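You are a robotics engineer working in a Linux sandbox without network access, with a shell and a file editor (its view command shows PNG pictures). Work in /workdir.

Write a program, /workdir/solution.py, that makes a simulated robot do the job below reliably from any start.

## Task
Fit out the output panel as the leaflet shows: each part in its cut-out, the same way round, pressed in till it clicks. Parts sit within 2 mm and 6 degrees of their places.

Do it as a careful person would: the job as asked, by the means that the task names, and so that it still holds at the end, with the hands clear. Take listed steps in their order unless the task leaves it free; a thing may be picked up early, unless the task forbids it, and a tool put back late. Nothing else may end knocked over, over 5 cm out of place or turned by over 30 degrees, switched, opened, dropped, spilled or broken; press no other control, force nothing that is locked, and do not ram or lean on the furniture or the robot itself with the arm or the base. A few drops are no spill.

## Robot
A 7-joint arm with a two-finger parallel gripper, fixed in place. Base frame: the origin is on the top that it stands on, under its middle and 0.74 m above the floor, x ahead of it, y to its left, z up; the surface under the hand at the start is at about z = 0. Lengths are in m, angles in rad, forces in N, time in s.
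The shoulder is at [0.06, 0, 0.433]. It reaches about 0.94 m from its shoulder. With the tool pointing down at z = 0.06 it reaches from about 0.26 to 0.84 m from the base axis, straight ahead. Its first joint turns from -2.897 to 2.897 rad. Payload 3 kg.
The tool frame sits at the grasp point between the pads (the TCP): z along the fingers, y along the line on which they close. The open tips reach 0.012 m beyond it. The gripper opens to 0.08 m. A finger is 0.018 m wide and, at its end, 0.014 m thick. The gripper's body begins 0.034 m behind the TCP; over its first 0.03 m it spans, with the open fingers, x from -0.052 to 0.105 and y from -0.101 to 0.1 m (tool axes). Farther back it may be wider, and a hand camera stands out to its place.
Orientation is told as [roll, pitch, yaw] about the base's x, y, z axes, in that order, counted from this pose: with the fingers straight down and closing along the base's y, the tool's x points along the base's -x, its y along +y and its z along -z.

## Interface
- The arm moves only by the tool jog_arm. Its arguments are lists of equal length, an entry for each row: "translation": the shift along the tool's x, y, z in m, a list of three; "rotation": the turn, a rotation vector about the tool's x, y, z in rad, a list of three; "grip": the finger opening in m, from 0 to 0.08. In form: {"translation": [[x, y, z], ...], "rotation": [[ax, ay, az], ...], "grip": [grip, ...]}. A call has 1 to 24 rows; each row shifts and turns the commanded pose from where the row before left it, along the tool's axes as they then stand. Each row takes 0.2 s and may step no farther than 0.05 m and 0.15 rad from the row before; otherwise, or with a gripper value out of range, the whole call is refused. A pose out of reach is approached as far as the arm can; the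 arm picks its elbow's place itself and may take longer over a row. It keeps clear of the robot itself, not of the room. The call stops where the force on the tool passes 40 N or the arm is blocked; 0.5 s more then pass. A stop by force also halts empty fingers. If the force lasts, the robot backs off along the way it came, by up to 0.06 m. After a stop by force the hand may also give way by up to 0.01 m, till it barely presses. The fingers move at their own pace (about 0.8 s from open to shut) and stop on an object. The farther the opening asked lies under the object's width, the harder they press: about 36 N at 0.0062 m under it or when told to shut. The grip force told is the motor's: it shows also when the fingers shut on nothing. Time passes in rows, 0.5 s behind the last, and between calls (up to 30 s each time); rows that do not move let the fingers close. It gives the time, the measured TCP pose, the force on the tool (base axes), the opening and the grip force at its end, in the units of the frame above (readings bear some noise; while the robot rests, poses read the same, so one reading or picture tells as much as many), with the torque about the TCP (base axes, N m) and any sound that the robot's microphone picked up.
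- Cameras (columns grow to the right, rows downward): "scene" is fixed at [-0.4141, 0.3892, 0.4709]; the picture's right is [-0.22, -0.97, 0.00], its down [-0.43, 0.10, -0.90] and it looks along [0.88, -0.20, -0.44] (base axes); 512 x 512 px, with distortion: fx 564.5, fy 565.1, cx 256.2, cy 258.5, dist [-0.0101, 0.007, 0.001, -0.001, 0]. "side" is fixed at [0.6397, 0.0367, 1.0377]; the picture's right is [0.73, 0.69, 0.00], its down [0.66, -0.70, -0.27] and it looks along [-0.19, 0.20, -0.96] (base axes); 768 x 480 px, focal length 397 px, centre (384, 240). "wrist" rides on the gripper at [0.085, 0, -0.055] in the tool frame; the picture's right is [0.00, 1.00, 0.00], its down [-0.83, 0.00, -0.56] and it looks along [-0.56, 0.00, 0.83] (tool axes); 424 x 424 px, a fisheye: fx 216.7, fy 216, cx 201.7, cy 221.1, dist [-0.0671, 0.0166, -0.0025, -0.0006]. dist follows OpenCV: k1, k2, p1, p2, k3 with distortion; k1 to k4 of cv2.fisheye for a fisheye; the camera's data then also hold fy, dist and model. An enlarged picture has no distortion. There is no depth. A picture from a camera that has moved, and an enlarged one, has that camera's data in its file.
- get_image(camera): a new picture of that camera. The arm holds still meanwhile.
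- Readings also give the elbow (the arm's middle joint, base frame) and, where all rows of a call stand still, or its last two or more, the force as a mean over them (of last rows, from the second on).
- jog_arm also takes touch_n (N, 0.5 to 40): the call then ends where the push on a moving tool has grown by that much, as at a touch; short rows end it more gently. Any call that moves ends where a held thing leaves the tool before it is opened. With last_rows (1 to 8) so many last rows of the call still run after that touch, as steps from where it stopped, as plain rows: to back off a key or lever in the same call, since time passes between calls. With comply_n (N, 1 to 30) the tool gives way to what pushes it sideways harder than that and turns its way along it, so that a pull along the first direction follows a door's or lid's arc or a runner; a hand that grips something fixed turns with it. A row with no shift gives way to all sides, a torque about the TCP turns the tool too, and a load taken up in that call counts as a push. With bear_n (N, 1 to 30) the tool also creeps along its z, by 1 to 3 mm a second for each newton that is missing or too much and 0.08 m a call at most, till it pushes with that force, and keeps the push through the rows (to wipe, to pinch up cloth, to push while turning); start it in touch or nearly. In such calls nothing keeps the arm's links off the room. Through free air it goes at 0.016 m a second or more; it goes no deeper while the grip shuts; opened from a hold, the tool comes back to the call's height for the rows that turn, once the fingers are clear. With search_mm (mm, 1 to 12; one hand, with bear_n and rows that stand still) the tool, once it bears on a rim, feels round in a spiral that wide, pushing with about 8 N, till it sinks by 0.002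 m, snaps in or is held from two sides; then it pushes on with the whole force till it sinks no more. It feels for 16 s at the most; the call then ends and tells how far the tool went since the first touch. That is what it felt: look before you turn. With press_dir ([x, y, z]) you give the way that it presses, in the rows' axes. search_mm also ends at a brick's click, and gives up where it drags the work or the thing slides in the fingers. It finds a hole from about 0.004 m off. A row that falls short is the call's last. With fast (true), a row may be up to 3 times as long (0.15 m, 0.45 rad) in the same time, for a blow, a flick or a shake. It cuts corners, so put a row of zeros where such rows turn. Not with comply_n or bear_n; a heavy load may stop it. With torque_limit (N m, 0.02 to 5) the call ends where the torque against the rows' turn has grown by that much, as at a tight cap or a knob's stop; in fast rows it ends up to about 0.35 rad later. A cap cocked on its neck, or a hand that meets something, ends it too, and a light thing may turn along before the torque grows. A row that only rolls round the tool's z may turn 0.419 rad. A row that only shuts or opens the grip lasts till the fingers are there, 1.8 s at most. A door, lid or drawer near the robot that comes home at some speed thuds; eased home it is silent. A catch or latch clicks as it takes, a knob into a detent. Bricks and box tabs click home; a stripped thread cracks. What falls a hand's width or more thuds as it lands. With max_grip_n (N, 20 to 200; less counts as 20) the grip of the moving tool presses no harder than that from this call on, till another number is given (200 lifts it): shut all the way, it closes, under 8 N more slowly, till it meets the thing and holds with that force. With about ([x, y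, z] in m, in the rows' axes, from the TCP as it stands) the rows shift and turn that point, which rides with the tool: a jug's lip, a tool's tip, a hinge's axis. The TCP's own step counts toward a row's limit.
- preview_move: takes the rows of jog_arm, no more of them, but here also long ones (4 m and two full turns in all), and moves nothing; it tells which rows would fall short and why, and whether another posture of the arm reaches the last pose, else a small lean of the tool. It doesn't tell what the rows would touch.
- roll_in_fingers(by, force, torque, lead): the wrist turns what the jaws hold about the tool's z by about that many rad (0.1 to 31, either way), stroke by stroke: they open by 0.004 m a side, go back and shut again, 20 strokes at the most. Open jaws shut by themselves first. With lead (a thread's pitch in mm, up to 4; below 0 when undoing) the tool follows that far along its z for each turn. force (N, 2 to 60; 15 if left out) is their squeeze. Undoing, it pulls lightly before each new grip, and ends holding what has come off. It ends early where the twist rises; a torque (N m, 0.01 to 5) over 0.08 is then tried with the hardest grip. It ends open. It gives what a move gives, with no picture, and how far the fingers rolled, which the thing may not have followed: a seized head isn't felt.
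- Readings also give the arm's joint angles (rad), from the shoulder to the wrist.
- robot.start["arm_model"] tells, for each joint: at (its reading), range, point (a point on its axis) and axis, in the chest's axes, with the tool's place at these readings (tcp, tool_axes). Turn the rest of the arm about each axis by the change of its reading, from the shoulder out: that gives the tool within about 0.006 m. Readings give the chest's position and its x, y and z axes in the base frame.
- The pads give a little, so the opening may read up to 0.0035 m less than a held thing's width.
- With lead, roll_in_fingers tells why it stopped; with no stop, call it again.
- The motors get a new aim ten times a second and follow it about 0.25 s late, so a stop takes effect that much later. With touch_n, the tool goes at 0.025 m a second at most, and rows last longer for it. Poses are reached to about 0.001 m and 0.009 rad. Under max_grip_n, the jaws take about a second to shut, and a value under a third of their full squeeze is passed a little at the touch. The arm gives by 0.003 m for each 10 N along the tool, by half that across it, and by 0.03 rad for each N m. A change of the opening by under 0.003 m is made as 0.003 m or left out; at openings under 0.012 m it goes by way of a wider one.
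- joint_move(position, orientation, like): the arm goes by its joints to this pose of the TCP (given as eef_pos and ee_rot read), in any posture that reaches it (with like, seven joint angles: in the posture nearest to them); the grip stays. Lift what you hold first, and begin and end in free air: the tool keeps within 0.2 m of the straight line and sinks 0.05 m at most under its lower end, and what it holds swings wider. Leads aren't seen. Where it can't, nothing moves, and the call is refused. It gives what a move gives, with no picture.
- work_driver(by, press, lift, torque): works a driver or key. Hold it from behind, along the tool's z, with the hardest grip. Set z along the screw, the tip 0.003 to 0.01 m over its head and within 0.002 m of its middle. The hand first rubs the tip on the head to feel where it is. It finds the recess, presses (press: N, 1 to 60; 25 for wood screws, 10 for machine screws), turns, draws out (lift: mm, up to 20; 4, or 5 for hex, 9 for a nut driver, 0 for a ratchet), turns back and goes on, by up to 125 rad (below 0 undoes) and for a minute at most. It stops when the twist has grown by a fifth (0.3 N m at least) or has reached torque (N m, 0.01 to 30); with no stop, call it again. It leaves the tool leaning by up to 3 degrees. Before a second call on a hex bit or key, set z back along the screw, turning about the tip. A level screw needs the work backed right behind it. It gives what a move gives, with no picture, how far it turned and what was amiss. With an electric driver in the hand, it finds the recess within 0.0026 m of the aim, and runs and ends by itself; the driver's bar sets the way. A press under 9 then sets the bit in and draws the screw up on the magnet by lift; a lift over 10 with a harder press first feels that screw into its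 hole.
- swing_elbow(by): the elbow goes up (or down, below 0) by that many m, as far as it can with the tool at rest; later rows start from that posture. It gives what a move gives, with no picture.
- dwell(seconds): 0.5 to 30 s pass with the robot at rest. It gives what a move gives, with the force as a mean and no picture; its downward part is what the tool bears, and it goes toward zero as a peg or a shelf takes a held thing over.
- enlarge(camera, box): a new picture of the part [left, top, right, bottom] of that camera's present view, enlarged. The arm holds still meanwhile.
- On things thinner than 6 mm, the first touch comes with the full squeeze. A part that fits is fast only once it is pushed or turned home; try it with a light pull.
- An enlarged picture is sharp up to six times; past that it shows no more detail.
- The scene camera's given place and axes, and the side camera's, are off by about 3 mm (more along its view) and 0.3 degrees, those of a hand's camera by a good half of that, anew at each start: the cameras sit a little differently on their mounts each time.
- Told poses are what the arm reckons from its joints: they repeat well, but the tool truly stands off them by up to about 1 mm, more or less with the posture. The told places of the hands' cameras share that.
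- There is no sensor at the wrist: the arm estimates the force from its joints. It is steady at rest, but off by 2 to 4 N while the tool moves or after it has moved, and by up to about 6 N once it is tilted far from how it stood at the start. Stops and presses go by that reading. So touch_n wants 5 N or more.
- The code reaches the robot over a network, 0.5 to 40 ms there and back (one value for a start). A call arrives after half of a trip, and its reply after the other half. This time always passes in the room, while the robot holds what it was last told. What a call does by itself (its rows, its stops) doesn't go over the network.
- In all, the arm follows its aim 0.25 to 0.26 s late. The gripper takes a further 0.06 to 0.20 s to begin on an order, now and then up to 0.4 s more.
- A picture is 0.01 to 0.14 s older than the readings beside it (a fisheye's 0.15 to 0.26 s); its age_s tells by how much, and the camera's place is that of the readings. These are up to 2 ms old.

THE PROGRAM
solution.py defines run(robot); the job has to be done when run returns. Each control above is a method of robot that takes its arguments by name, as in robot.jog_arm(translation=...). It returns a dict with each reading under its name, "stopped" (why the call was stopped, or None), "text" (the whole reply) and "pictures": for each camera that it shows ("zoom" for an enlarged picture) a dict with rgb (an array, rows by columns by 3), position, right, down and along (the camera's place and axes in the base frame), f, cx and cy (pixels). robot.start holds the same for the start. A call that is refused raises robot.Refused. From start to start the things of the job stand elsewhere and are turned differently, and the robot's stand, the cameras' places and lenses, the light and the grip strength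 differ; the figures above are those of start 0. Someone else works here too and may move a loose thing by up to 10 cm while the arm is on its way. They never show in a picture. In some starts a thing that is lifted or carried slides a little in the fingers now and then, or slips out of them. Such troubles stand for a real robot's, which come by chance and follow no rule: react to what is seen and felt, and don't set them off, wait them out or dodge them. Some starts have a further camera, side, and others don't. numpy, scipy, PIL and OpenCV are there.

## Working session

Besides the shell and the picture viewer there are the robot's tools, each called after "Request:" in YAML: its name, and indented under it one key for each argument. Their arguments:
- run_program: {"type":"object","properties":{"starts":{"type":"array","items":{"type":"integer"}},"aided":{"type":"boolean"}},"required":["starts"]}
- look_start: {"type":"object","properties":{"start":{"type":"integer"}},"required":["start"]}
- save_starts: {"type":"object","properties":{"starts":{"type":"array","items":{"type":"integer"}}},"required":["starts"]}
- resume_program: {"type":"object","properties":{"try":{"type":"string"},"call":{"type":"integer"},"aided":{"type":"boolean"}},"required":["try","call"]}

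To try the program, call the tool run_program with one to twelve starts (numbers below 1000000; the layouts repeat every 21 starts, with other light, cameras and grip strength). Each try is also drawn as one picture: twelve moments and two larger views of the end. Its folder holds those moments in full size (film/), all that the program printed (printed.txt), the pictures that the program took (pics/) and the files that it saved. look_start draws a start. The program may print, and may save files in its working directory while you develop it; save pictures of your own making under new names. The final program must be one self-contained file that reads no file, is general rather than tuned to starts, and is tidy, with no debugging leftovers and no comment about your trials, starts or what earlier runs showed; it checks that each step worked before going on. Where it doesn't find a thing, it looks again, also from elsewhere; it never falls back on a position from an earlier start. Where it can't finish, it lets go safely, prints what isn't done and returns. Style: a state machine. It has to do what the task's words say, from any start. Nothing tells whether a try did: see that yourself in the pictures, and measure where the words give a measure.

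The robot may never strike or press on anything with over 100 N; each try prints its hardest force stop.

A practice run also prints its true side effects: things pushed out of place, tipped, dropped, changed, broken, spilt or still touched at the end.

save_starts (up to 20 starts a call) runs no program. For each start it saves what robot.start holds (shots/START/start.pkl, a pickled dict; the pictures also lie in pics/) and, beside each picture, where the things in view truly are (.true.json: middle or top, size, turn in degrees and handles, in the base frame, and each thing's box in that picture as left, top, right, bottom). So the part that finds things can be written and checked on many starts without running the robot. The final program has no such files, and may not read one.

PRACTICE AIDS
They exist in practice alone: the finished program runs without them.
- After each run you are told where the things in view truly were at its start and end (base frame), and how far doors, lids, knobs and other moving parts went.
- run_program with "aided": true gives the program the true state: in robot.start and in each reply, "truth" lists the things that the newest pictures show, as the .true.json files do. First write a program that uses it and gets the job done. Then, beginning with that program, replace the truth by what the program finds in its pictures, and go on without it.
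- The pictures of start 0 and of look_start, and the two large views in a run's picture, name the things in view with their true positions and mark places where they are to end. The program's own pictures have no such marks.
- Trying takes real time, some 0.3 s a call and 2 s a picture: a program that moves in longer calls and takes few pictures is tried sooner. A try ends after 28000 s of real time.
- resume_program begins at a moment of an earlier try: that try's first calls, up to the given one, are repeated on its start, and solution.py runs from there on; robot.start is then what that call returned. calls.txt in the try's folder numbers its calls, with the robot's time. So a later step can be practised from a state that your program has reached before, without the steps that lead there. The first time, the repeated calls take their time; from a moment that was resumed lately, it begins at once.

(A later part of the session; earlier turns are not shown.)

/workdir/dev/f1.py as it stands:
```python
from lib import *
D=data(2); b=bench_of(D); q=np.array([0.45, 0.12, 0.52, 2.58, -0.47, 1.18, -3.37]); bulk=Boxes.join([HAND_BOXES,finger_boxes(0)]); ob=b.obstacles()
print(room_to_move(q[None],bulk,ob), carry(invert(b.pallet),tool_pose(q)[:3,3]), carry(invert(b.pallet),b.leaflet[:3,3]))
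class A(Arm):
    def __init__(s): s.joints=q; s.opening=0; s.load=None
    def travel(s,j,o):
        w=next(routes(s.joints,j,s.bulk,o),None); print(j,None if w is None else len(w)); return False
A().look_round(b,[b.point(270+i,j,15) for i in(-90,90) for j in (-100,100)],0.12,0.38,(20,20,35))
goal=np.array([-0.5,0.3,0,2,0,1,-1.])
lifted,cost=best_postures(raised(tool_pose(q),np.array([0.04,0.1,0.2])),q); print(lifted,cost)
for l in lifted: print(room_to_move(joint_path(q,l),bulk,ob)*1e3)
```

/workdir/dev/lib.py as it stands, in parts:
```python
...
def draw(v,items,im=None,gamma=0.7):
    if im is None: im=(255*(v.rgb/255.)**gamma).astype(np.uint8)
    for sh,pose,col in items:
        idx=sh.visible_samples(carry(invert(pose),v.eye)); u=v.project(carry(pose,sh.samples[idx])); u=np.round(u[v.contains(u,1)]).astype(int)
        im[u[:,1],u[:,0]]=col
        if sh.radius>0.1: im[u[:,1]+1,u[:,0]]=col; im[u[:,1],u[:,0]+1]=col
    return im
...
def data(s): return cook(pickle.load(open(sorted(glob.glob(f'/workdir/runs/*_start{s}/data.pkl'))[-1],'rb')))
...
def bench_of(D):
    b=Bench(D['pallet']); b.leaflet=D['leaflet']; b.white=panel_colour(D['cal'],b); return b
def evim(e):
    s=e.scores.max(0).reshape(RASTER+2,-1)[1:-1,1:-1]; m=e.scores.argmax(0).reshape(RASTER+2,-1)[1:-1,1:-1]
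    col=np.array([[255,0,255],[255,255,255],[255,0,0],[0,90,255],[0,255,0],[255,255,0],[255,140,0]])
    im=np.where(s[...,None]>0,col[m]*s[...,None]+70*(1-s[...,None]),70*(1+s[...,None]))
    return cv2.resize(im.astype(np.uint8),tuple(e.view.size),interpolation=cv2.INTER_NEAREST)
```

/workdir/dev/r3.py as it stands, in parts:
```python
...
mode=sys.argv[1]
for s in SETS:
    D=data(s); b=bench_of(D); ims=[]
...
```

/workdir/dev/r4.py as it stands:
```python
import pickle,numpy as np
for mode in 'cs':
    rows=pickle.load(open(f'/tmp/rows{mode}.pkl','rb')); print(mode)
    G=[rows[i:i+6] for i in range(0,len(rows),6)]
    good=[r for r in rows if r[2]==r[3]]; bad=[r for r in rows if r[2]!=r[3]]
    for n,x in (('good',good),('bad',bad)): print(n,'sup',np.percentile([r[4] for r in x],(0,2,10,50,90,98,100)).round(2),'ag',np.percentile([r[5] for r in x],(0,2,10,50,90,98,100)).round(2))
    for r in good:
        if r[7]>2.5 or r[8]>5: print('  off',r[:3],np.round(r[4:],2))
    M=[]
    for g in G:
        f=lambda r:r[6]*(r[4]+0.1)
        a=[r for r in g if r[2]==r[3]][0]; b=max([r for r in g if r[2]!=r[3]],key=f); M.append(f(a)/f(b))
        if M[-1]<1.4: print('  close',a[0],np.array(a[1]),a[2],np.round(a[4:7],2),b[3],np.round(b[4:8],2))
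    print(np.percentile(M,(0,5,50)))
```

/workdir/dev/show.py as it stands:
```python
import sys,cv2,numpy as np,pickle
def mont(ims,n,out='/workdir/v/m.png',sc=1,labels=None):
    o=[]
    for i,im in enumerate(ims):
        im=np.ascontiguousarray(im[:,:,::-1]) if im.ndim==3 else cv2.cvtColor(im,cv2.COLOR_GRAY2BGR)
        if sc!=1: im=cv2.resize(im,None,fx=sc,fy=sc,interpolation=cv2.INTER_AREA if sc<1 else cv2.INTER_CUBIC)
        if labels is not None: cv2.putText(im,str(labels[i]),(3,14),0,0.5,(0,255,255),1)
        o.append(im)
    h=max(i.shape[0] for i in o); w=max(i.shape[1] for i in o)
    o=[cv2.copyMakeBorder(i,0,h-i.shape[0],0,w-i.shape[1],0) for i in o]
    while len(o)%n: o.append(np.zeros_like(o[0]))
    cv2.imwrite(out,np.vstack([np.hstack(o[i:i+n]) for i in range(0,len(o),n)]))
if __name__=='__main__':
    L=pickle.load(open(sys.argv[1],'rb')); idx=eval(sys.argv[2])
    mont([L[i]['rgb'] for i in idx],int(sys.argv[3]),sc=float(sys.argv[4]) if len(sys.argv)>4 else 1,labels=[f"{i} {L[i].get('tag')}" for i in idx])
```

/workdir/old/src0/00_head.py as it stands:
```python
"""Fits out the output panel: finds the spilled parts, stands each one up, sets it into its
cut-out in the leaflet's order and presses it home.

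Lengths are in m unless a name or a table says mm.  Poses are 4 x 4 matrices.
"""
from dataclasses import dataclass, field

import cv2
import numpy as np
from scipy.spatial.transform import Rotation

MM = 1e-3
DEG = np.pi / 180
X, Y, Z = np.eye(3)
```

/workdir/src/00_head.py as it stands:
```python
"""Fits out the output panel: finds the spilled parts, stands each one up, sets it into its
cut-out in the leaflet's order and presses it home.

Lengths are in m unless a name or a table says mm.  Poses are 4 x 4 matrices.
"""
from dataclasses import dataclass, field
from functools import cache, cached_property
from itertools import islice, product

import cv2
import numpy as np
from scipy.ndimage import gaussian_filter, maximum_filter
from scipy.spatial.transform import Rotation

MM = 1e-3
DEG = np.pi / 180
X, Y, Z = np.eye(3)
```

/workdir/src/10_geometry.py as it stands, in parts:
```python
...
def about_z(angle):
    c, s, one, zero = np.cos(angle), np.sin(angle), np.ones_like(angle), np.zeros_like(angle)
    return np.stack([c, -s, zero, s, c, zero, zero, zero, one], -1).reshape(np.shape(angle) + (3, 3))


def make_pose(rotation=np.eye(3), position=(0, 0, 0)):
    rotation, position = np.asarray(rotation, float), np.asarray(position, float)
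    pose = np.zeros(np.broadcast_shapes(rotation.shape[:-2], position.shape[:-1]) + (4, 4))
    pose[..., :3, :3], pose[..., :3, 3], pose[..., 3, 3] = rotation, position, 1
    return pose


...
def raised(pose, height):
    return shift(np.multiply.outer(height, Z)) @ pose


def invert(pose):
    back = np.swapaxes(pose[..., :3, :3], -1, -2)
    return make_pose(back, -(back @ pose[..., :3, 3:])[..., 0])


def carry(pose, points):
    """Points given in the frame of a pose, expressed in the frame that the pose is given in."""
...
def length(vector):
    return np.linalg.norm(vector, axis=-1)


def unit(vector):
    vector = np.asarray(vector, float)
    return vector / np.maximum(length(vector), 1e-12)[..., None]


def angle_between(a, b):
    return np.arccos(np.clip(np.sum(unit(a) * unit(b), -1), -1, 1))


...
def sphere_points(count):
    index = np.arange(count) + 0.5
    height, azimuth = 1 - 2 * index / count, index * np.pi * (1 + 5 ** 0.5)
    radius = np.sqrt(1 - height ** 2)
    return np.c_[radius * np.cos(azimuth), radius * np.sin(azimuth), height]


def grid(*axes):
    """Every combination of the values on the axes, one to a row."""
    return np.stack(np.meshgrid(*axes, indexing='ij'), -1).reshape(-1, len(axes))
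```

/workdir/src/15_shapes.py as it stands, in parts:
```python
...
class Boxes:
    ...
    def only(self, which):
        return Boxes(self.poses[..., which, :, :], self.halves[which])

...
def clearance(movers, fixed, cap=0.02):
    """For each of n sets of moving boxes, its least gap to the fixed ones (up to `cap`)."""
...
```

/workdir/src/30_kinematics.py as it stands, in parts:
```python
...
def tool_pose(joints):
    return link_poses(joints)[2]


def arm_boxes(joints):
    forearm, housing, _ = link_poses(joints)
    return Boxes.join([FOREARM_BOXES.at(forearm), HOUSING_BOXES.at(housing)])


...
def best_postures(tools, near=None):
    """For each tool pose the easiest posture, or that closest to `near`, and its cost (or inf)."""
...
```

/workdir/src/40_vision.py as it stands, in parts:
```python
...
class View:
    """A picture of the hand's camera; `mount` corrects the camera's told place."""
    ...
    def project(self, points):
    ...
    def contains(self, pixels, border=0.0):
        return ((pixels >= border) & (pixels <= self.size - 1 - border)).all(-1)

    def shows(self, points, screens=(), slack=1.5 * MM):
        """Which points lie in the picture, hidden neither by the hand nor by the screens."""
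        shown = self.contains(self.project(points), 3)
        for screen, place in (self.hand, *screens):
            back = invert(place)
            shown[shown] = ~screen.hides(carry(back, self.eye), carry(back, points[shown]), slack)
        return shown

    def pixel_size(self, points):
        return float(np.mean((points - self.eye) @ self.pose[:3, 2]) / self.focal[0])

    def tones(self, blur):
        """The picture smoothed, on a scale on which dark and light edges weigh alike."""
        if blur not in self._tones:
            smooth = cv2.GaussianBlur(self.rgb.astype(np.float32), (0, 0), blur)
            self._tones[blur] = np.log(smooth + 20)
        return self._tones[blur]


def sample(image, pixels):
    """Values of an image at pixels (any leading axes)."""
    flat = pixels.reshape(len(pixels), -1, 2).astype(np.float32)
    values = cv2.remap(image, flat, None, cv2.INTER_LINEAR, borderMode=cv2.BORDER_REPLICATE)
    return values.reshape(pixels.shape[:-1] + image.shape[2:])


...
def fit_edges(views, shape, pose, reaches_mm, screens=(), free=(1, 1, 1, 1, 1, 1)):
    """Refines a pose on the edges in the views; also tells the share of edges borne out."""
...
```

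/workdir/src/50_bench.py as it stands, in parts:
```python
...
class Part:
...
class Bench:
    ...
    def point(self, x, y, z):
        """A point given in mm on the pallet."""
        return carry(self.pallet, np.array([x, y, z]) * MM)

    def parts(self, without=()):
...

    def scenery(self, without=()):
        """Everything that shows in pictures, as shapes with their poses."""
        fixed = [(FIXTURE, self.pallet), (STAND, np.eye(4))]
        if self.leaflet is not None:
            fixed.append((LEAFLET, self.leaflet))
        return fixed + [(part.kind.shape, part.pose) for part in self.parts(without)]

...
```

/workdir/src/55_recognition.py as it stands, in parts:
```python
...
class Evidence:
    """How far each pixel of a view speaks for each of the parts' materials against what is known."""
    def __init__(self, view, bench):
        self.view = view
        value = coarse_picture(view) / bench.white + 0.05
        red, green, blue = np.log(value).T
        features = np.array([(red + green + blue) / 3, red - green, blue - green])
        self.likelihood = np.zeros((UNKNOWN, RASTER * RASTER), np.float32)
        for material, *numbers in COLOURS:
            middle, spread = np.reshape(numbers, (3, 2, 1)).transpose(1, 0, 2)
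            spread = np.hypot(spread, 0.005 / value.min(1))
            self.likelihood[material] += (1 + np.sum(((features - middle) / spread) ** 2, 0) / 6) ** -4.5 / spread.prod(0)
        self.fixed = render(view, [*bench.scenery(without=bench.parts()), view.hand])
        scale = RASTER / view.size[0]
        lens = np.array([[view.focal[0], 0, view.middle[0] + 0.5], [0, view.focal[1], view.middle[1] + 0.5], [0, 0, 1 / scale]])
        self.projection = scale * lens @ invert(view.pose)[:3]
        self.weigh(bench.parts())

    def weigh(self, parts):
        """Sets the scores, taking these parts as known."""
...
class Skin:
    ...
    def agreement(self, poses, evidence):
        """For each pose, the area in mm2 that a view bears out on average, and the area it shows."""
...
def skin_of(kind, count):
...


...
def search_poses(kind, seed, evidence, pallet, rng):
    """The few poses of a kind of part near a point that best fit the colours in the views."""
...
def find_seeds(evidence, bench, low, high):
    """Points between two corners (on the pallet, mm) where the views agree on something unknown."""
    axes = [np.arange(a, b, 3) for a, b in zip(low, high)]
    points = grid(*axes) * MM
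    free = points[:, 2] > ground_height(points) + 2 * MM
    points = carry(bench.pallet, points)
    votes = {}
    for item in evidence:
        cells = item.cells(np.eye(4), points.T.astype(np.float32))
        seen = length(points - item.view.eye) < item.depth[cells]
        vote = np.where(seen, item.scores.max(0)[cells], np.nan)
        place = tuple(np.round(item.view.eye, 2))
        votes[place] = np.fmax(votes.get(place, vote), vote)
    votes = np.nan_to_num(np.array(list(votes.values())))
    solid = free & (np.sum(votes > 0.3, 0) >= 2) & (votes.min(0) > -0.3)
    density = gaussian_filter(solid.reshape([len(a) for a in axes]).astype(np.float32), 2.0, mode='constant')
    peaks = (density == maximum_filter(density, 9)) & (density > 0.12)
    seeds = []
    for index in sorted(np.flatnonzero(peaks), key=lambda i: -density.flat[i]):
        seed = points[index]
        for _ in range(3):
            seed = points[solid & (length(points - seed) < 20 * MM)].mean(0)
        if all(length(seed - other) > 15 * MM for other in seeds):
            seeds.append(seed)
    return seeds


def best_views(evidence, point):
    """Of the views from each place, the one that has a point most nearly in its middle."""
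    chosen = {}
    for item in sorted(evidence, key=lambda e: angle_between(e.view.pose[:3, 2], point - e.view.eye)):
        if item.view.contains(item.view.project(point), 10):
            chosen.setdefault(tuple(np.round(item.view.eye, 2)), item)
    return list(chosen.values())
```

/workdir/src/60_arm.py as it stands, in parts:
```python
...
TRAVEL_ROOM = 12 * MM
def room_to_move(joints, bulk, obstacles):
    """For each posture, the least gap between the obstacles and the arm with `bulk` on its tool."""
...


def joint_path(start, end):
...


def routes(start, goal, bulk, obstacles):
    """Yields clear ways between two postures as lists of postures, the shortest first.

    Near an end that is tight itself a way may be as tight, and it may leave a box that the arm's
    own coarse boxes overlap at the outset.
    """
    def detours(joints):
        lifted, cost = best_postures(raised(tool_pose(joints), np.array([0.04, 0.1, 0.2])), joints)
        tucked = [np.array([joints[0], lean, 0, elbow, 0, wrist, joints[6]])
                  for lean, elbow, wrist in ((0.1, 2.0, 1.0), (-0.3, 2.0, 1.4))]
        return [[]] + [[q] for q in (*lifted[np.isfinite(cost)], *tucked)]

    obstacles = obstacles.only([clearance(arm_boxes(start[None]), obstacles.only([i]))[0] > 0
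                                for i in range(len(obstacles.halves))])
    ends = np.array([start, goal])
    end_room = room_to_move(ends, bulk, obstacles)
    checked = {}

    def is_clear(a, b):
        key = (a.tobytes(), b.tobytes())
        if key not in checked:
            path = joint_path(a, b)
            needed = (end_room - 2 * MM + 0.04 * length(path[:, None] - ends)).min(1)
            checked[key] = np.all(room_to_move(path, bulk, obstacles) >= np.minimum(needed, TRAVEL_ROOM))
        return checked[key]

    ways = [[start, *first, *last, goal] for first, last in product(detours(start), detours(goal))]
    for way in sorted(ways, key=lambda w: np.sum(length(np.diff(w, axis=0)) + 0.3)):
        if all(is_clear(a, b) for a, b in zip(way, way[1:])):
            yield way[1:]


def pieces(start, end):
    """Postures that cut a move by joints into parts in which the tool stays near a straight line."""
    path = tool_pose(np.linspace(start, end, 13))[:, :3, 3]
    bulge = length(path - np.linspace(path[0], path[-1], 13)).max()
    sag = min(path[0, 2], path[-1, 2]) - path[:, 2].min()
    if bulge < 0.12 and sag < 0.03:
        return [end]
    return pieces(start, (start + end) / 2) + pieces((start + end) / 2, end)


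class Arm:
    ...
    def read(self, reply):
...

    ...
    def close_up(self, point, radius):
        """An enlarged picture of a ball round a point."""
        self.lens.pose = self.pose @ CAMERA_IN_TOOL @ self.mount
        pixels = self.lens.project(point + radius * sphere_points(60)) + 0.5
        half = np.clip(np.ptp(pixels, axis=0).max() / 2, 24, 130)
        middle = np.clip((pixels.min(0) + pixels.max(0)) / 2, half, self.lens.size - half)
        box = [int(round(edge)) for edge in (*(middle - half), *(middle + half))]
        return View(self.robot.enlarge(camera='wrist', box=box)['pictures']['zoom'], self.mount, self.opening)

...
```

```bash
cd /workdir; export OMP_NUM_THREADS=1 OPENBLAS_NUM_THREADS=1; python3 - <<'E'
p='/workdir/src/60_arm.py'; s=open(p).read()
a=s.index('def routes('); b=s.index('def pieces(')
s=s[:a]+'''def routes(start, goal, bulk, obstacles):
    """Yields clear ways between two postures as lists of postures, the shortest first.

    Near an end that is tight itself a way may be as tight, and it may leave a box that the arm's
    own coarse boxes overlap at the outset.
    """
    obstacles = obstacles.only([clearance(arm_boxes(start[None]), obstacles.only([i]))[0] > 0
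                                for i in range(len(obstacles.halves))])
    ends = np.array([start, goal])
    end_room = room_to_move(ends, bulk, obstacles)

    def is_clear(path):
        needed = (end_room - 2 * MM + 0.04 * length(path[:, None] - ends)).min(1)
        return room_to_move(path, bulk, obstacles) >= np.minimum(needed, TRAVEL_ROOM)

    near = np.repeat(ends, 3, 0)
    lifted, cost = best_postures(raised(tool_pose(near), np.tile([0.04, 0.1, 0.2], 2)), near)
    tucked = [[heading, lean, 0, elbow, 0, wrist, end[6]]
              for heading in (*(ends[:, 0] + ends[:, 2]), -0.8, 0, 0.8) for end in ends
              for lean, elbow, wrist in ((0.1, 2.0, 1.0), (-0.2, 2.5, 0.85), (-0.6, 2.65, 1.1))]
    stops = np.vstack([lifted[np.isfinite(cost)], tucked])
    stops = np.vstack([ends, stops[is_clear(stops)]])
    costs = length(stops[:, None] - stops) + 0.3
    checked = set()
    for _ in range(150):
        before = dijkstra(costs, indices=1, return_predecessors=True)[1]
        if before[0] < 0:
            return
        way = [0]
        while way[-1] != 1:
            way.append(before[way[-1]])
        for leg in zip(way, way[1:]):
            if leg not in checked and not is_clear(joint_path(*stops[list(leg)])).all():
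                break
            checked.add(leg)
        else:
            yield stops[way[1:]]
            leg = tuple(way[:2])
        costs[leg] = costs[leg[::-1]] = np.inf


'''+s[b:]
open(p,'w').write(s)
p='/workdir/src/00_head.py'; s=open(p).read()
s=s.replace('from scipy.spatial.transform','from scipy.sparse.csgraph import dijkstra\nfrom scipy.spatial.transform')
open(p,'w').write(s)
E
cd dev; time python3 f1.py | head -8; sed -i 's/^for s in SETS:/for s in [x for x in SETS if x not in (2,16)]:/' r3.py; python3 r3.py s 2>&1 | grep -v Warn; python3 r4.py
```

```text
[0.02] [-0.41   0.16   0.221] [-0.019  0.173  0.   ]
[-0.567  0.76  -0.003  1.21   0.     1.219 -3.188] 2
[-0.596  0.755  0.014  1.219  0.     1.214 -2.942] 2
[-0.625  0.736  0.03   1.253 -0.     1.196 -2.696] 2
[-0.652  0.706  0.047  1.306 -0.     1.166 -2.449] 2
[-0.677  0.668  0.062  1.374  0.     1.129 -2.198] 2
[-0.733  0.769  0.271  1.222 -0.213  1.223 -3.333] 2
[-0.698  0.625  0.076  1.448  0.     1.087 -1.945] 2
  p2,sup=fit_edges(V,k.shape,p,(2,1.5,1,0.7),b.scenery()); a,sh=skin_of(k,400).agreement(p2[None],E); out.append((sup,a[0]/sh[0],p2,a[0]))
1 2 5 [] 0.58
3 2 5 [] 0.52
4 2 5 [] 0.52
6 2 5 [] 0.53
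7 2 5 [] 0.53
8 2 5 [] 0.54
9 2 5 [] 0.6
10 2 5 [] 0.57
11 2 5 [] 0.54
12 2 5 [] 0.54
13 2 5 [] 0.52
14 2 5 [] 0.54
15 2 4 [] 0.53
  no seed 15 pilot lamp [ 171. -162.    9.] 3 0.11747096750931454
17 2 5 [] 0.59
18 2 5 [] 0.54
19 2 5 [] 0.56
20 2 5 [] 0.54
21 2 5 [] 0.53
c
good sup [0.53 0.54 0.63 0.79 0.89 0.92 0.95] ag [0.61 0.63 0.73 0.85 0.9  0.93 0.93]
bad sup [0.   0.16 0.21 0.28 0.38 0.44 0.54] ag [-0.75 -0.05  0.05  0.27  0.64  0.73  0.99]
[1.4011606  2.42436143 5.30324769]
s
good sup [0.   0.   0.51 0.69 0.82 0.86 0.87] ag [nan nan nan nan nan nan nan]
bad sup [0.   0.   0.22 0.37 0.52 0.68 1.  ] ag [nan nan nan nan nan nan nan]
  off (1, (np.float64(283.0), np.float64(159.0), np.float64(8.0)), 'pilot lamp') [ 0.     nan  0.   27.85 95.59  3.  ]
  off (3, (np.float64(348.0), np.float64(-99.0), np.float64(15.0)), 'pilot lamp') [ 0.69  0.49 52.15 18.05  4.72  3.  ]
  off (4, (np.float64(367.0), np.float64(90.0), np.float64(14.0)), 'volt meter') [3.9000e-01 1.6000e-01 1.8682e+02 9.6000e+00 1.1582e+02 3.0000e+00]
  off (4, (np.float64(289.0), np.float64(55.0), np.float64(31.0)), 'rocker switch') [ 6.100e-01 -5.000e-02 -5.354e+01  4.030e+00  8.750e+00  3.000e+00]
  off (4, (np.float64(265.0), np.float64(-134.0), np.float64(8.0)), 'pilot lamp') [ 0.63  0.19 42.83 12.48 62.38  3.  ]
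  off (6, (np.float64(403.0), np.float64(-89.0), np.float64(10.0)), 'reset breaker') [ 0.53  0.07 36.43  2.95 51.73  3.  ]
  off (6, (np.float64(335.0), np.float64(103.0), np.float64(22.0)), 'pilot lamp') [  0.      nan   0.    30.74 136.82   3.  ]
  off (7, (np.float64(113.0), np.float64(-85.0), np.float64(24.0)), 'reset breaker') [  0.69   0.28 136.34   2.85   6.23   3.  ]
  off (7, (np.float64(353.0), np.float64(-129.0), np.float64(8.0)), 'pilot lamp') [  0.     0.48  13.15  26.36 113.7    3.  ]
  off (8, (np.float64(358.0), np.float64(18.0), np.float64(17.0)), 'rocker switch') [6.4000e-01 4.6000e-01 4.7802e+02 2.4300e+00 7.2700e+00 3.0000e+00]
  off (9, (np.float64(263.0), np.float64(-117.0), np.float64(24.0)), 'charging module') [7.3000e-01 3.4000e-01 3.7861e+02 2.9100e+00 1.5100e+00 3.0000e+00]
  off (9, (np.float64(234.0), np.float64(53.0), np.float64(25.0)), 'reset breaker') [ 0.38  0.22 69.9   8.33 65.45  3.  ]
  off (9, (np.float64(142.0), np.float64(-140.0), np.float64(8.0)), 'pilot lamp') [  0.58   0.51 227.43   2.96   2.1    3.  ]
  off (10, (np.float64(363.0), np.float64(-25.0), np.float64(15.0)), 'rocker switch') [5.0000e-01 3.2000e-01 3.4691e+02 4.9600e+00 1.4640e+01 3.0000e+00]
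  off (10, (np.float64(352.0), np.float64(-131.0), np.float64(10.0)), 'reset breaker') [ 0.     nan  0.   31.93 95.72  3.  ]
  off (11, (np.float64(236.0), np.float64(114.0), np.float64(26.0)), 'volt meter') [6.70000e-01 6.50000e-01 1.09814e+03 2.62000e+00 2.07000e+00 3.00000e+00]
  off (12, (np.float64(157.0), np.float64(-27.0), np.float64(25.0)), 'reset breaker') [ 0.7   0.15 91.81  1.02  7.7   3.  ]
  off (12, (np.float64(275.0), np.float64(130.0), np.float64(15.0)), 'pilot lamp') [9.000e-02 1.000e-02 1.400e-01 2.913e+01 2.229e+01 3.000e+00]
  off (14, (np.float64(242.0), np.float64(-116.0), np.float64(24.0)), 'charging module') [7.8000e-01 6.5000e-01 7.2927e+02 2.5900e+00 1.7400e+00 3.0000e+00]
  off (14, (np.float64(262.0), np.float64(141.0), np.float64(18.0)), 'rocker switch') [5.7000e-01 1.7000e-01 1.7512e+02 2.8800e+00 4.8800e+00 3.0000e+00]
  off (14, (np.float64(300.0), np.float64(-109.0), np.float64(25.0)), 'reset breaker') [  0.7    0.26 164.97   2.94   3.02   3.  ]
  off (14, (np.float64(369.0), np.float64(7.0), np.float64(9.0)), 'pilot lamp') [  0.     0.62  13.2   29.01 115.     3.  ]
  off (15, (np.float64(224.0), np.float64(57.0), np.float64(28.0)), 'volt meter') [6.1000e-01 1.5000e-01 2.4008e+02 2.5800e+00 1.9430e+01 3.0000e+00]
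  off (15, (np.float64(362.0), np.float64(-16.0), np.float64(16.0)), 'charging module') [3.700e-01 3.000e-02 1.344e+01 2.503e+01 3.836e+01 3.000e+00]
  off (15, (np.float64(273.0), np.float64(-110.0), np.float64(27.0)), 'rocker switch') [6.1000e-01 5.1000e-01 5.8018e+02 1.7800e+00 6.1800e+00 3.0000e+00]
  off (15, (np.float64(232.0), np.float64(107.0), np.float64(25.0)), 'reset breaker') [  0.72   0.37 234.56   1.24   5.59   3.  ]
  off (15, (np.float64(171.0), np.float64(-162.0), np.float64(9.0)), 'pilot lamp') [ 0.63  0.07 29.39  2.73  1.03  3.  ]
  off (17, (np.float64(370.0), np.float64(48.0), np.float64(14.0)), 'volt meter') [6.9000e-01 5.4000e-01 8.6599e+02 1.7300e+00 8.9080e+01 3.0000e+00]
  off (17, (np.float64(341.0), np.float64(-131.0), np.float64(19.0)), 'rocker switch') [  0.62   0.55 547.05   1.09   6.45   3.  ]
  off (17, (np.float64(360.0), np.float64(-13.0), np.float64(8.0)), 'pilot lamp') [ 0.    0.43  3.83 20.69 35.7   3.  ]
  off (18, (np.float64(351.0), np.float64(-106.0), np.float64(25.0)), 'volt meter') [5.800e-01 5.100e-01 6.853e+02 1.160e+00 5.180e+00 3.000e+00]
  off (18, (np.float64(365.0), np.float64(68.0), np.float64(15.0)), 'charging module') [7.400e-01 1.400e-01 1.404e+02 9.900e-01 5.360e+00 3.000e+00]
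  off (18, (np.float64(334.0), np.float64(-34.0), np.float64(22.0)), 'pilot lamp') [ 0.61  0.73 62.14 17.77 34.09  3.  ]
  off (19, (np.float64(368.0), np.float64(-32.0), np.float64(14.0)), 'volt meter') [6.1000e-01 5.3000e-01 8.8093e+02 4.5100e+00 7.6950e+01 3.0000e+00]
  off (19, (np.float64(353.0), np.float64(60.0), np.float64(10.0)), 'reset breaker') [  0.68   0.47  38.73  22.59 135.78   3.  ]
  off (20, (np.float64(384.0), np.float64(-103.0), np.float64(7.0)), 'pilot lamp') [ 0.35  0.14 42.61 15.01  3.77  3.  ]
  off (21, (np.float64(327.0), np.float64(104.0), np.float64(22.0)), 'pilot lamp') [4.2000e-01 2.0000e-02 3.7700e+00 1.5780e+01 1.0235e+02 3.0000e+00]
  close 1 [ 329. -131.   17.] reset breaker [ 0.75  0.12 65.39] charging module [ 0.36 -0.16 -5.07 37.04]
  close 4 [367.  90.  14.] volt meter [3.9000e-01 1.6000e-01 1.8682e+02] rocker switch [3.1000e-01 2.8000e-01 3.0553e+02 2.1700e+00]
  close 4 [289.  55.  31.] rocker switch [ 6.100e-01 -5.000e-02 -5.354e+01] reset breaker [ 0.    0.14  7.35 28.79]
  close 6 [403. -89.  10.] reset breaker [ 0.53  0.07 36.43] pilot lamp [ 0.53  0.08 33.65  4.43]
  close 7 [ 353. -129.    8.] pilot lamp [ 0.    0.48 13.15] volt meter [ 0.    0.59 20.21 30.71]
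  close 8 [358.  18.  17.] rocker switch [6.4000e-01 4.6000e-01 4.7802e+02] charging module [  0.49   0.48 432.91   3.25]
  close 9 [103. -85.  26.] rocker switch [  0.64   0.34 280.76] charging module [  0.57   0.36 295.9    3.87]
  close 9 [234.  53.  25.] reset breaker [ 0.38  0.22 69.9 ] rocker switch [ 0.4   0.22 63.76 21.28]
  close 10 [ 352. -131.   10.] reset breaker [ 0. nan  0.] pilot lamp [ 0.41  0.16  8.11 25.8 ]
  close 12 [157. -27.  25.] reset breaker [ 0.7   0.15 91.81] pilot lamp [  0.4    0.53 118.58  11.79]
  close 13 [356. 105.  20.] rocker switch [5.300e-01 4.800e-01 4.949e+02] charging module [  0.51   0.48 417.95   2.22]
  close 14 [224.  57.  28.] volt meter [6.100e-01 3.800e-01 6.218e+02] charging module [  0.47  -0.03 -14.46  17.46]
  close 14 [369.   7.   9.] pilot lamp [ 0.    0.62 13.2 ] rocker switch [ 0.    0.67 16.73 32.69]
  close 15 [-215.  150.   22.] mains outlet [5.9000e-01 4.9000e-01 7.8464e+02] volt meter [4.9000e-01 5.6000e-01 7.6587e+02 3.6300e+00]
  close 15 [224.  57.  28.] volt meter [6.1000e-01 1.5000e-01 2.4008e+02] charging module [ 0.42 -0.03 -7.24 25.19]
  close 15 [362. -16.  16.] charging module [ 0.37  0.03 13.44] rocker switch [ 0.71  0.44 17.91 36.61]
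  close 15 [ 171. -162.    9.] pilot lamp [ 0.63  0.07 29.39] reset breaker [ 0.44  0.21 50.95 19.42]
  close 17 [-250.   45.   28.] mains outlet [8.7000e-01 6.0000e-01 1.2382e+03] reset breaker [  0.31  -0.16 -65.17  21.54]
  close 17 [-232.  119.   28.] mains outlet [7.80000e-01 7.30000e-01 1.67103e+03] pilot lamp [  0.37  -0.13 -44.89  20.07]
  close 17 [360. -13.   8.] pilot lamp [0.   0.43 3.83] mains outlet [ 0.    0.54 11.17 39.36]
  close 18 [365.  68.  15.] charging module [7.400e-01 1.400e-01 1.404e+02] volt meter [  0.54   0.22 167.98  25.07]
  close 18 [255. 104.  25.] reset breaker [  0.71   0.3  192.86] charging module [  0.58   0.32 196.79  11.49]
  close 18 [334. -34.  22.] pilot lamp [ 0.61  0.73 62.14] rocker switch [ 0.8   0.7  46.48 31.69]
  close 19 [353.  60.  10.] reset breaker [ 0.68  0.47 38.73] charging module [ 0.81  0.47 29.19 28.55]
  close 20 [223. 114.  23.] charging module [7.200e-01 2.000e-02 2.871e+01] reset breaker [ 0.36  0.17 75.89  6.41]
  close 20 [166.  -7.  25.] rocker switch [6.0000e-01 5.4000e-01 5.7636e+02] charging module [5.7000e-01 4.8000e-01 5.2366e+02 2.4100e+00]
  close 20 [ 384. -103.    7.] pilot lamp [ 0.35  0.14 42.61] charging module [ 0.88  0.75 34.39 27.64]
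[nan nan nan]
real	0m0.701s
user	0m0.627s
sys	0m0.061s
/workdir/dev/r4.py:12: RuntimeWarning: invalid value encountered in scalar divide
  a=[r for r in g if r[2]==r[3]][0]; b=max([r for r in g if r[2]!=r[3]],key=f); M.append(f(a)/f(b))
/workdir/dev/r4.py:12: RuntimeWarning: divide by zero encountered in scalar divide
  a=[r for r in g if r[2]==r[3]][0]; b=max([r for r in g if r[2]!=r[3]],key=f); M.append(f(a)/f(b))
```

```bash
cd /workdir/dev; cat > r5.py <<'E'
from lib import *
R=pickle.load(open('/tmp/poses.pkl','rb')); ims=[]; L=[]
for s,i in ((20,'charging module'),(15,'pilot lamp'),(4,'rocker switch'),(1,'pilot lamp')):
    D=data(s); b=bench_of(D); E=[Evidence(v,b) for v in D['R']]
    items=[(BYNAME[t['name']].shape,p,(255,255,0)) for (t,V),p in zip(D['parts'],R[s])]
    c=[np.array(t['centre']) for t,V in D['parts'] if t['name']==i][0]
    for e in best_views(E,c):
        u=e.view.project(c); M=np.float32([[2,0,130-2*u[0]],[0,2,130-2*u[1]]])
        ims+=[cv2.warpAffine(x,M,(260,260)) for x in (draw(e.view,items),evim(e))]; L+=[f'{e.view.pixel_size(c)/MM:.2f} d={length(c-e.view.eye):.2f}','']
mont(ims,6,labels=L)
E
python3 r5.py
```

```text
(no output)
```

View /workdir/v/m.png

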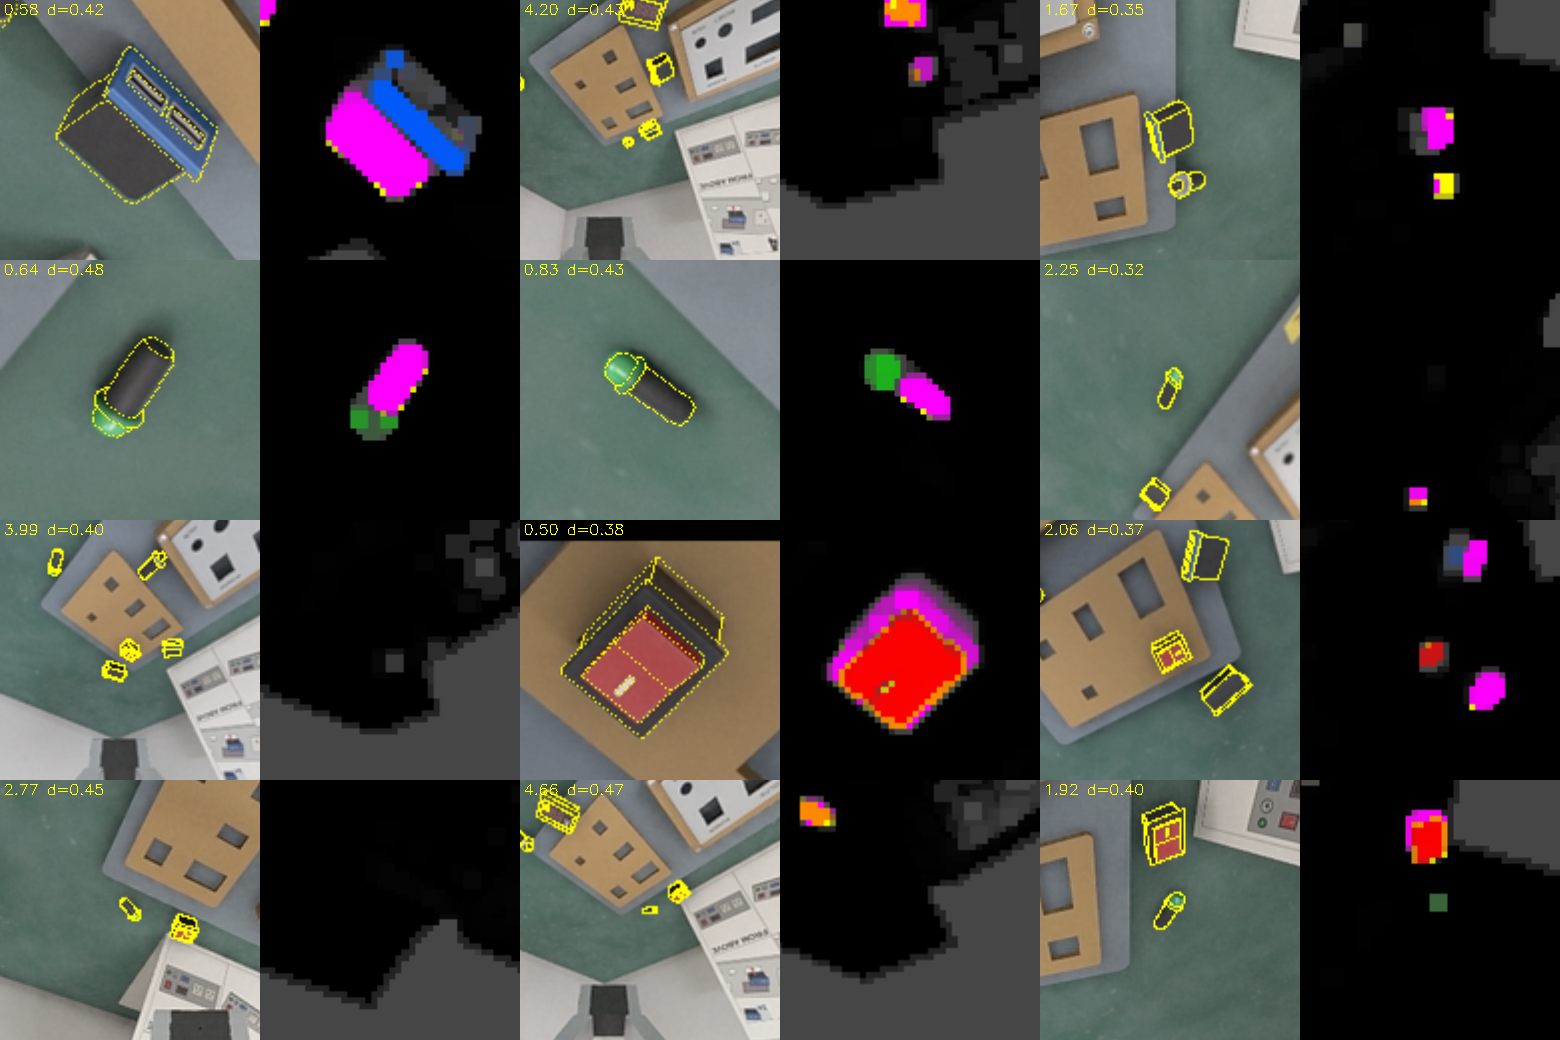

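```bash
cd /workdir/dev; cat > e1.py <<'E'
from lib import *
D=data(4); f=sorted(glob.glob('../runs/*_start4/log.txt'))[-1]
B=[eval(l[l.index("'box': ")+7:l.index(']')+1]) for l in open(f) if 'enlarge' in l]
V=D['leaf']+D['cal']+D['above']+D['L']+D['R']; o=D['over']; K=np.array([[o.focal[0],0,o.middle[0]+.5],[0,o.focal[1],o.middle[1]+.5],[0,0,1]])
for b,v in list(zip(B,V))[:26:2]:
    t=np.linspace(0,1,9); P=np.array([(b[0]+(b[2]-b[0])*i,b[1]+(b[3]-b[1])*j) for i in t for j in t])
    u=cv2.fisheye.undistortPoints(P[None],K,np.array(o.fisheye))[0]
    lo=(-0.5-v.middle)/v.focal; hi=(v.size-0.5-v.middle)/v.focal
    print(b,'got',lo,hi,'bbox',u.min(0),u.max(0),'mid',(lo+hi)/2,(u.min(0)+u.max(0))/2,angle_between(v.told[:3,2],V[0].told[:3,2]).round(2))
E
python3 e1.py
```

```text
[159, 38, 345, 223] got [-0.292 -2.143] [2.145 0.294] bbox [-0.293 -1.776] [1.386 0.011] mid [ 0.926 -0.924] [ 0.547 -0.883] 0.0
[83, 109, 248, 274] got [-0.723 -0.683] [0.248 0.288] bbox [-0.722 -0.684] [0.246 0.288] mid [-0.238 -0.197] [-0.238 -0.198] 1.31
[120, 156, 229, 265] got [-0.419 -0.333] [0.134 0.22 ] bbox [-0.417 -0.333] [0.132 0.22 ] mid [-0.142 -0.057] [-0.143 -0.057] 1.44
[182, 64, 314, 196] got [-0.159 -1.111] [ 0.835 -0.117] bbox [-0.118 -1.111] [ 0.792 -0.117] mid [ 0.338 -0.614] [ 0.337 -0.614] 0.17
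[186, 144, 294, 252] got [-0.076 -0.409] [0.489 0.156] bbox [-0.077 -0.409] [0.488 0.156] mid [ 0.206 -0.126] [ 0.206 -0.127] 1.03
[173, 162, 286, 275] got [-0.141 -0.301] [0.433 0.273] bbox [-0.138 -0.302] [0.429 0.273] mid [ 0.146 -0.014] [ 0.146 -0.014] 0.85
[151, 169, 254, 273] got [-0.248 -0.253] [0.257 0.252] bbox [-0.245 -0.253] [0.253 0.252] mid [ 0.004 -0.   ] [ 0.004 -0.001] 0.4
[64, 94, 193, 222] got [-0.939 -0.882] [-0.04   0.017] bbox [-0.939 -0.87 ] [-0.04   0.005] mid [-0.489 -0.432] [-0.49  -0.432] 1.29
[122, 10, 272, 161] got [-0.864 -1.912] [ 0.762 -0.286] bbox [-0.72  -1.913] [ 0.616 -0.287] mid [-0.051 -1.099] [-0.052 -1.1  ] 1.29
[181, 56, 293, 167] got [-0.19  -1.138] [ 0.691 -0.257] bbox [-0.128 -1.139] [ 0.628 -0.257] mid [ 0.251 -0.698] [ 0.25  -0.698] 0.76
[202, 135, 299, 231] got [ 0.001 -0.472] [0.528 0.054] bbox [ 0.001 -0.469] [0.528 0.05 ] mid [ 0.265 -0.209] [ 0.265 -0.209] 0.76
[146, 144, 251, 249] got [-0.279 -0.389] [0.246 0.135] bbox [-0.279 -0.388] [0.245 0.134] mid [-0.016 -0.127] [-0.017 -0.127] 1.08
[67, 100, 193, 227] got [-0.888 -0.809] [-0.04  0.04] bbox [-0.889 -0.801] [-0.04   0.033] mid [-0.464 -0.384] [-0.464 -0.384] 1.08
```

```bash
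cd /workdir; export OMP_NUM_THREADS=1 OPENBLAS_NUM_THREADS=1; python3 - <<'E'
p='/workdir/src/55_recognition.py'; s=open(p).read()
a=s.index('def best_views(')
s=s[:a]+'''def best_views(evidence, point):
    """Of the views from each place, the one that shows the surroundings of a point best."""
    around = point + 25 * MM * sphere_points(12)
    chosen = {}
    for item in sorted(evidence, key=lambda e: e.view.pixel_size(point) / (0.01 + e.view.shows(around).mean()) ** 3):
        if item.view.contains(item.view.project(point)):
            chosen.setdefault(item.place, item)
    return list(chosen.values())


@dataclass
class Finding:
    """A guess at a part: the area in mm2 and the shares of area and edges that views bear out."""
    part: Part
    area: float
    agreement: float
    support: float

    @property
    def merit(self):
        return self.area * (self.support + 0.1)

    @property
    def convincing(self):
        return self.area > 90 and self.agreement > 0.4 and self.support > 0.42 and self.agreement + self.support > 1.0


def examine(seed, kinds, evidence, bench, rng):
    """The best guesses at what lies at a point."""
    views, findings = [item.view for item in evidence], []
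    searched = {kind: search_poses(kind, seed, evidence, bench.pallet, rng) for kind in kinds}
    areas = {kind: skin_of(kind, 400).agreement(poses, evidence)[0] for kind, poses in searched.items()}
    for kind, poses in searched.items():
        tried = []
        for pose, area in zip(poses, areas[kind]):
            axes = np.abs(np.sum(pose[:3, :3] * np.reshape(tried, (-1, 4, 4))[:, :3, :3], 1))
            same = any(pose[:3, 2] @ old[:3, 2] > 0.97 and (kind.round or abs(x) > 0.97) for old, x in zip(tried, axes[:, 0]))
            if same or len(tried) == 4 or area < max(0.8 * areas[kind][0], 0.5 * max(a[0] for a in areas.values())):
                continue
            tried.append(pose)
            pose, support = fit_edges(views, kind.shape, pose, (2, 1.5, 1, 0.7), bench.scenery())
            area, shown = skin_of(kind, 400).agreement(pose[None], evidence)
            findings.append(Finding(Part(kind, pose), area[0], area[0] / max(shown[0], 1), support))
    return findings


def mark_contrast(kind, pose, views, screens):
    """How clearly the marks that tell a part's facing stand out where this pose puts them."""
    rings = [ring for material, ring in kind.shape.marks if material == kind.cue]
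    inner = carry(pose, np.vstack([(ring + ring.mean(0)) / 2 for ring in rings]))
    outer = carry(pose, np.vstack([(ring + np.roll(ring, -1, 0)) / 2
                                   + 1.6 * MM * unit(np.cross(np.roll(ring, -1, 0) - ring, Z)) for ring in rings]))
    steps = [sample(view.tones(1.0), view.project(inner)).mean() - sample(view.tones(1.0), view.project(outer)).mean()
             for view in views if unit(view.eye - inner[0]) @ pose[:3, 2] > 0.3
             and view.shows(inner, [*screens, (kind.shape, pose)]).all()]
    return (1 if kind.cue == WHITE else -1) * np.mean(steps) if steps else 0.0


def settle_facing(part, views, screens):
    """Turns a part's pose about its axis to the way round that its marks show, if they do."""
    kind = part.kind
    if kind.cue is None:
        part.facing_known = True
        return
    poses = [fit_edges(views, kind.shape, part.pose @ make_pose(about_z(2 * np.pi * i / kind.turns)), (1, 0.7), screens)[0]
             for i in range(kind.turns)]
    contrasts = np.array([mark_contrast(kind, pose, views, screens) for pose in poses])
    second, first = np.sort(contrasts)[-2:]
    part.facing_known = first > 0.12 and first > 2 * second
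    if part.facing_known:
        part.pose = poses[contrasts.argmax()]


def interpret(views, bench, middle, reach, rng):
    """Renews what is known of the loose parts within `reach` (x, y in mm) of a point on the pallet.

    Returns the parts found and the points at which something stays unexplained.
    """
    centre = carry(invert(bench.pallet), middle)[:2] / MM
    low, high = np.r_[centre - reach, 3], np.r_[centre + reach, 88]
    bench.loose = [part for part in bench.loose
                   if np.any(np.abs(carry(invert(bench.pallet), part.centre)[:2] / MM - centre) > np.array(reach) - 8)]
    evidence = [Evidence(view, bench) for view in views]
    found, examined = [], {}
    while True:
        kinds = [kind for kind in KINDS if bench.needed(kind) > sum(part.kind is kind for part in found)]
        seeds = find_seeds(evidence, bench, low, high)[:8] if len(evidence) > 1 else []
        leaders = []
        for seed in seeds if kinds else ():
            if tuple(seed) not in examined:
                examined[tuple(seed)] = examine(seed, kinds, best_views(evidence, seed), bench, rng)
            guesses = [g for g in examined[tuple(seed)] if g.part.kind in kinds and g.convincing and bench.has_room(g.part)]
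            leaders += sorted(guesses, key=lambda g: g.merit)[-1:]
        if not leaders:
            return found, seeds
        part = max(leaders, key=lambda g: g.agreement + g.support).part
        settle_facing(part, [item.view for item in best_views(evidence, part.centre)], bench.scenery())
        bench.add(part, keep=found)
        found.append(part)
        for item in evidence:
            item.weigh(bench.parts())
'''
s=s.replace("""        place = tuple(np.round(item.view.eye, 2))
        votes[place] = np.fmax(votes.get(place, vote), vote)""","""        votes[item.place] = np.fmax(votes.get(item.place, vote), vote)""")
s=s.replace("        self.view = view\n","        self.view, self.place = view, tuple(view.eye)\n")
open(p,'w').write(s)
p='/workdir/src/50_bench.py'; s=open(p).read()
s=s.replace('''    def scenery(''','''    def needed(self, kind):
        """How many parts of a kind are still to be fitted."""
        return sum(slot.kind is kind and slot not in self.fitted for slot in SLOTS)

    def has_room(self, part):
        """Whether a part could lie where it seems to, clear of the middles of the others."""
        return all(length(part.centre - other.centre) > 12 * MM for other in self.parts())

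    def add(self, part, keep=()):
        """Notes a loose part; if there is one too many of its kind, the nearest older one has moved."""
        same = [other for other in self.loose if other.kind is part.kind]
        if len(same) >= self.needed(part.kind):
            self.loose.remove(min((other for other in same if other not in keep),
                                  key=lambda other: length(other.centre - part.centre)))
        self.loose.append(part)

    def scenery(''')
open(p,'w').write(s)
p='/workdir/src/60_arm.py'; s=open(p).read()
a=s.index('        pixels = self.lens.project(point + radius'); b=s.index("        return View(self.robot.enlarge(")
s=s[:a]+'''        ball = carry(invert(self.lens.pose), point + radius * sphere_points(60))
        plane = np.clip(ball[:, :2] / np.maximum(ball[:, 2:], 1e-3), -1.7, 1.7)
        frame = grid(*np.linspace(plane.min(0), plane.max(0), 7).T, [1.0])
        u, v = self.lens.project(carry(self.lens.pose, frame)).T.reshape(2, 7, 7) + 0.5
        low, high = np.array([u[0].max(), v[:, 0].max()]), np.array([u[-1].min(), v[:, -1].min()])
        half = np.maximum((high - low) / 2, 16)
        middle = np.clip((low + high) / 2, half, self.lens.size - half)
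        box = [int(round(edge)) for edge in (*(middle - half), *(middle + half))]
'''+s[b:]
open(p,'w').write(s)
E
cat > dev/r6.py <<'E'
from lib import *
rng=np.random.default_rng(0); R=pickle.load(open('/tmp/poses.pkl','rb')); T=[]
_mc=mark_contrast
for s in eval(sys.argv[1]):
    D=data(s); b=bench_of(D)
    for (t,V),p0 in zip(D['parts'],R[s]):
        b.loose=[]; c=np.array(t['centre']); t0=time.time(); found,left=interpret(V,b,c,(45,45),rng); T.append(time.time()-t0)
        mine=[p for p in found if length(p.centre-c)<0.004 and p.kind.name==t['name']]
        if len(mine)!=1 or angle_between(mine[0].pose[:3,2],p0[:3,2])>5*DEG: print('FAIL',s,t,[(p.kind.name,p.centre) for p in found]); continue
        for p in found:
            if min(length(p.centre-np.array(u['centre']))+(u['name']!=p.kind.name) for u,_ in D['parts'])>0.004: print('  wrong neighbour',s,t['name'],p.kind.name,p.centre,(p.centre-c)/MM)
        if left: print('  left',s,t['name'],[((x-c)/MM).round() for x in left])
        p=mine[0]; k=p.kind
        if k.cue is not None:
            cs=[_mc(k,p.pose@make_pose(about_z(2*np.pi*i/k.turns)),V,[]) for i in range(k.turns)]
            yaw=np.arctan2(p.pose[1,0],p.pose[0,0])/DEG; dy=(yaw-t['yaw']+180)%360-180
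            if t['tilt']<10 and (abs(dy)>3 or not p.facing_known) or cs[0]<0.3 or max(cs[1:])>0.35*cs[0]: print('  facing',s,k.name,t['tilt'],p.facing_known,np.round(cs,2),round(dy))
print(np.mean(T),np.max(T))
E
cd dev; python3 r6.py 'SETS[:10]' > /tmp/a.txt & python3 r6.py 'SETS[10:]'; wait; cat /tmp/a.txt
```

```text
  facing 12 rocker switch 171 False [0. 0.] 0
  wrong neighbour 20 rocker switch charging module [0.554 0.257 0.004] [-17.16  -26.076 -21.958]
  left 20 rocker switch [array([18., -2., -4.]), array([ 12., -40.,  47.])]
  facing 20 rocker switch 85 True [0.21 0.07] -2
  wrong neighbour 20 reset breaker rocker switch [0.628 0.401 0.025] [-59.434 -18.828   7.917]
0.5879005806786674 1.9660050868988037
  facing 2 rocker switch 171 False [0. 0.] 0
  wrong neighbour 3 volt meter reset breaker [0.687 0.053 0.017] [-53.113 -55.815  -6.257]
  facing 6 rocker switch 85 False [0.09 0.01] -2
  facing 7 rocker switch 85 False [0. 0.] -2
  left 8 mains outlet [array([27., 18., -6.])]
  left 8 charging module [array([-23.,  24.,  -3.])]
  facing 8 rocker switch 132 False [0. 0.] -180
  wrong neighbour 9 reset breaker rocker switch [0.774 0.3   0.028] [34.609 57.425  2.937]
  wrong neighbour 9 pilot lamp charging module [0.611 0.104 0.025] [-36.026  54.211  16.68 ]
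  facing 10 rocker switch 85 False [0. 0.] 0
  left 11 reset breaker [array([ -8., -26.,  -1.])]
0.599162381035941 2.1142029762268066
```

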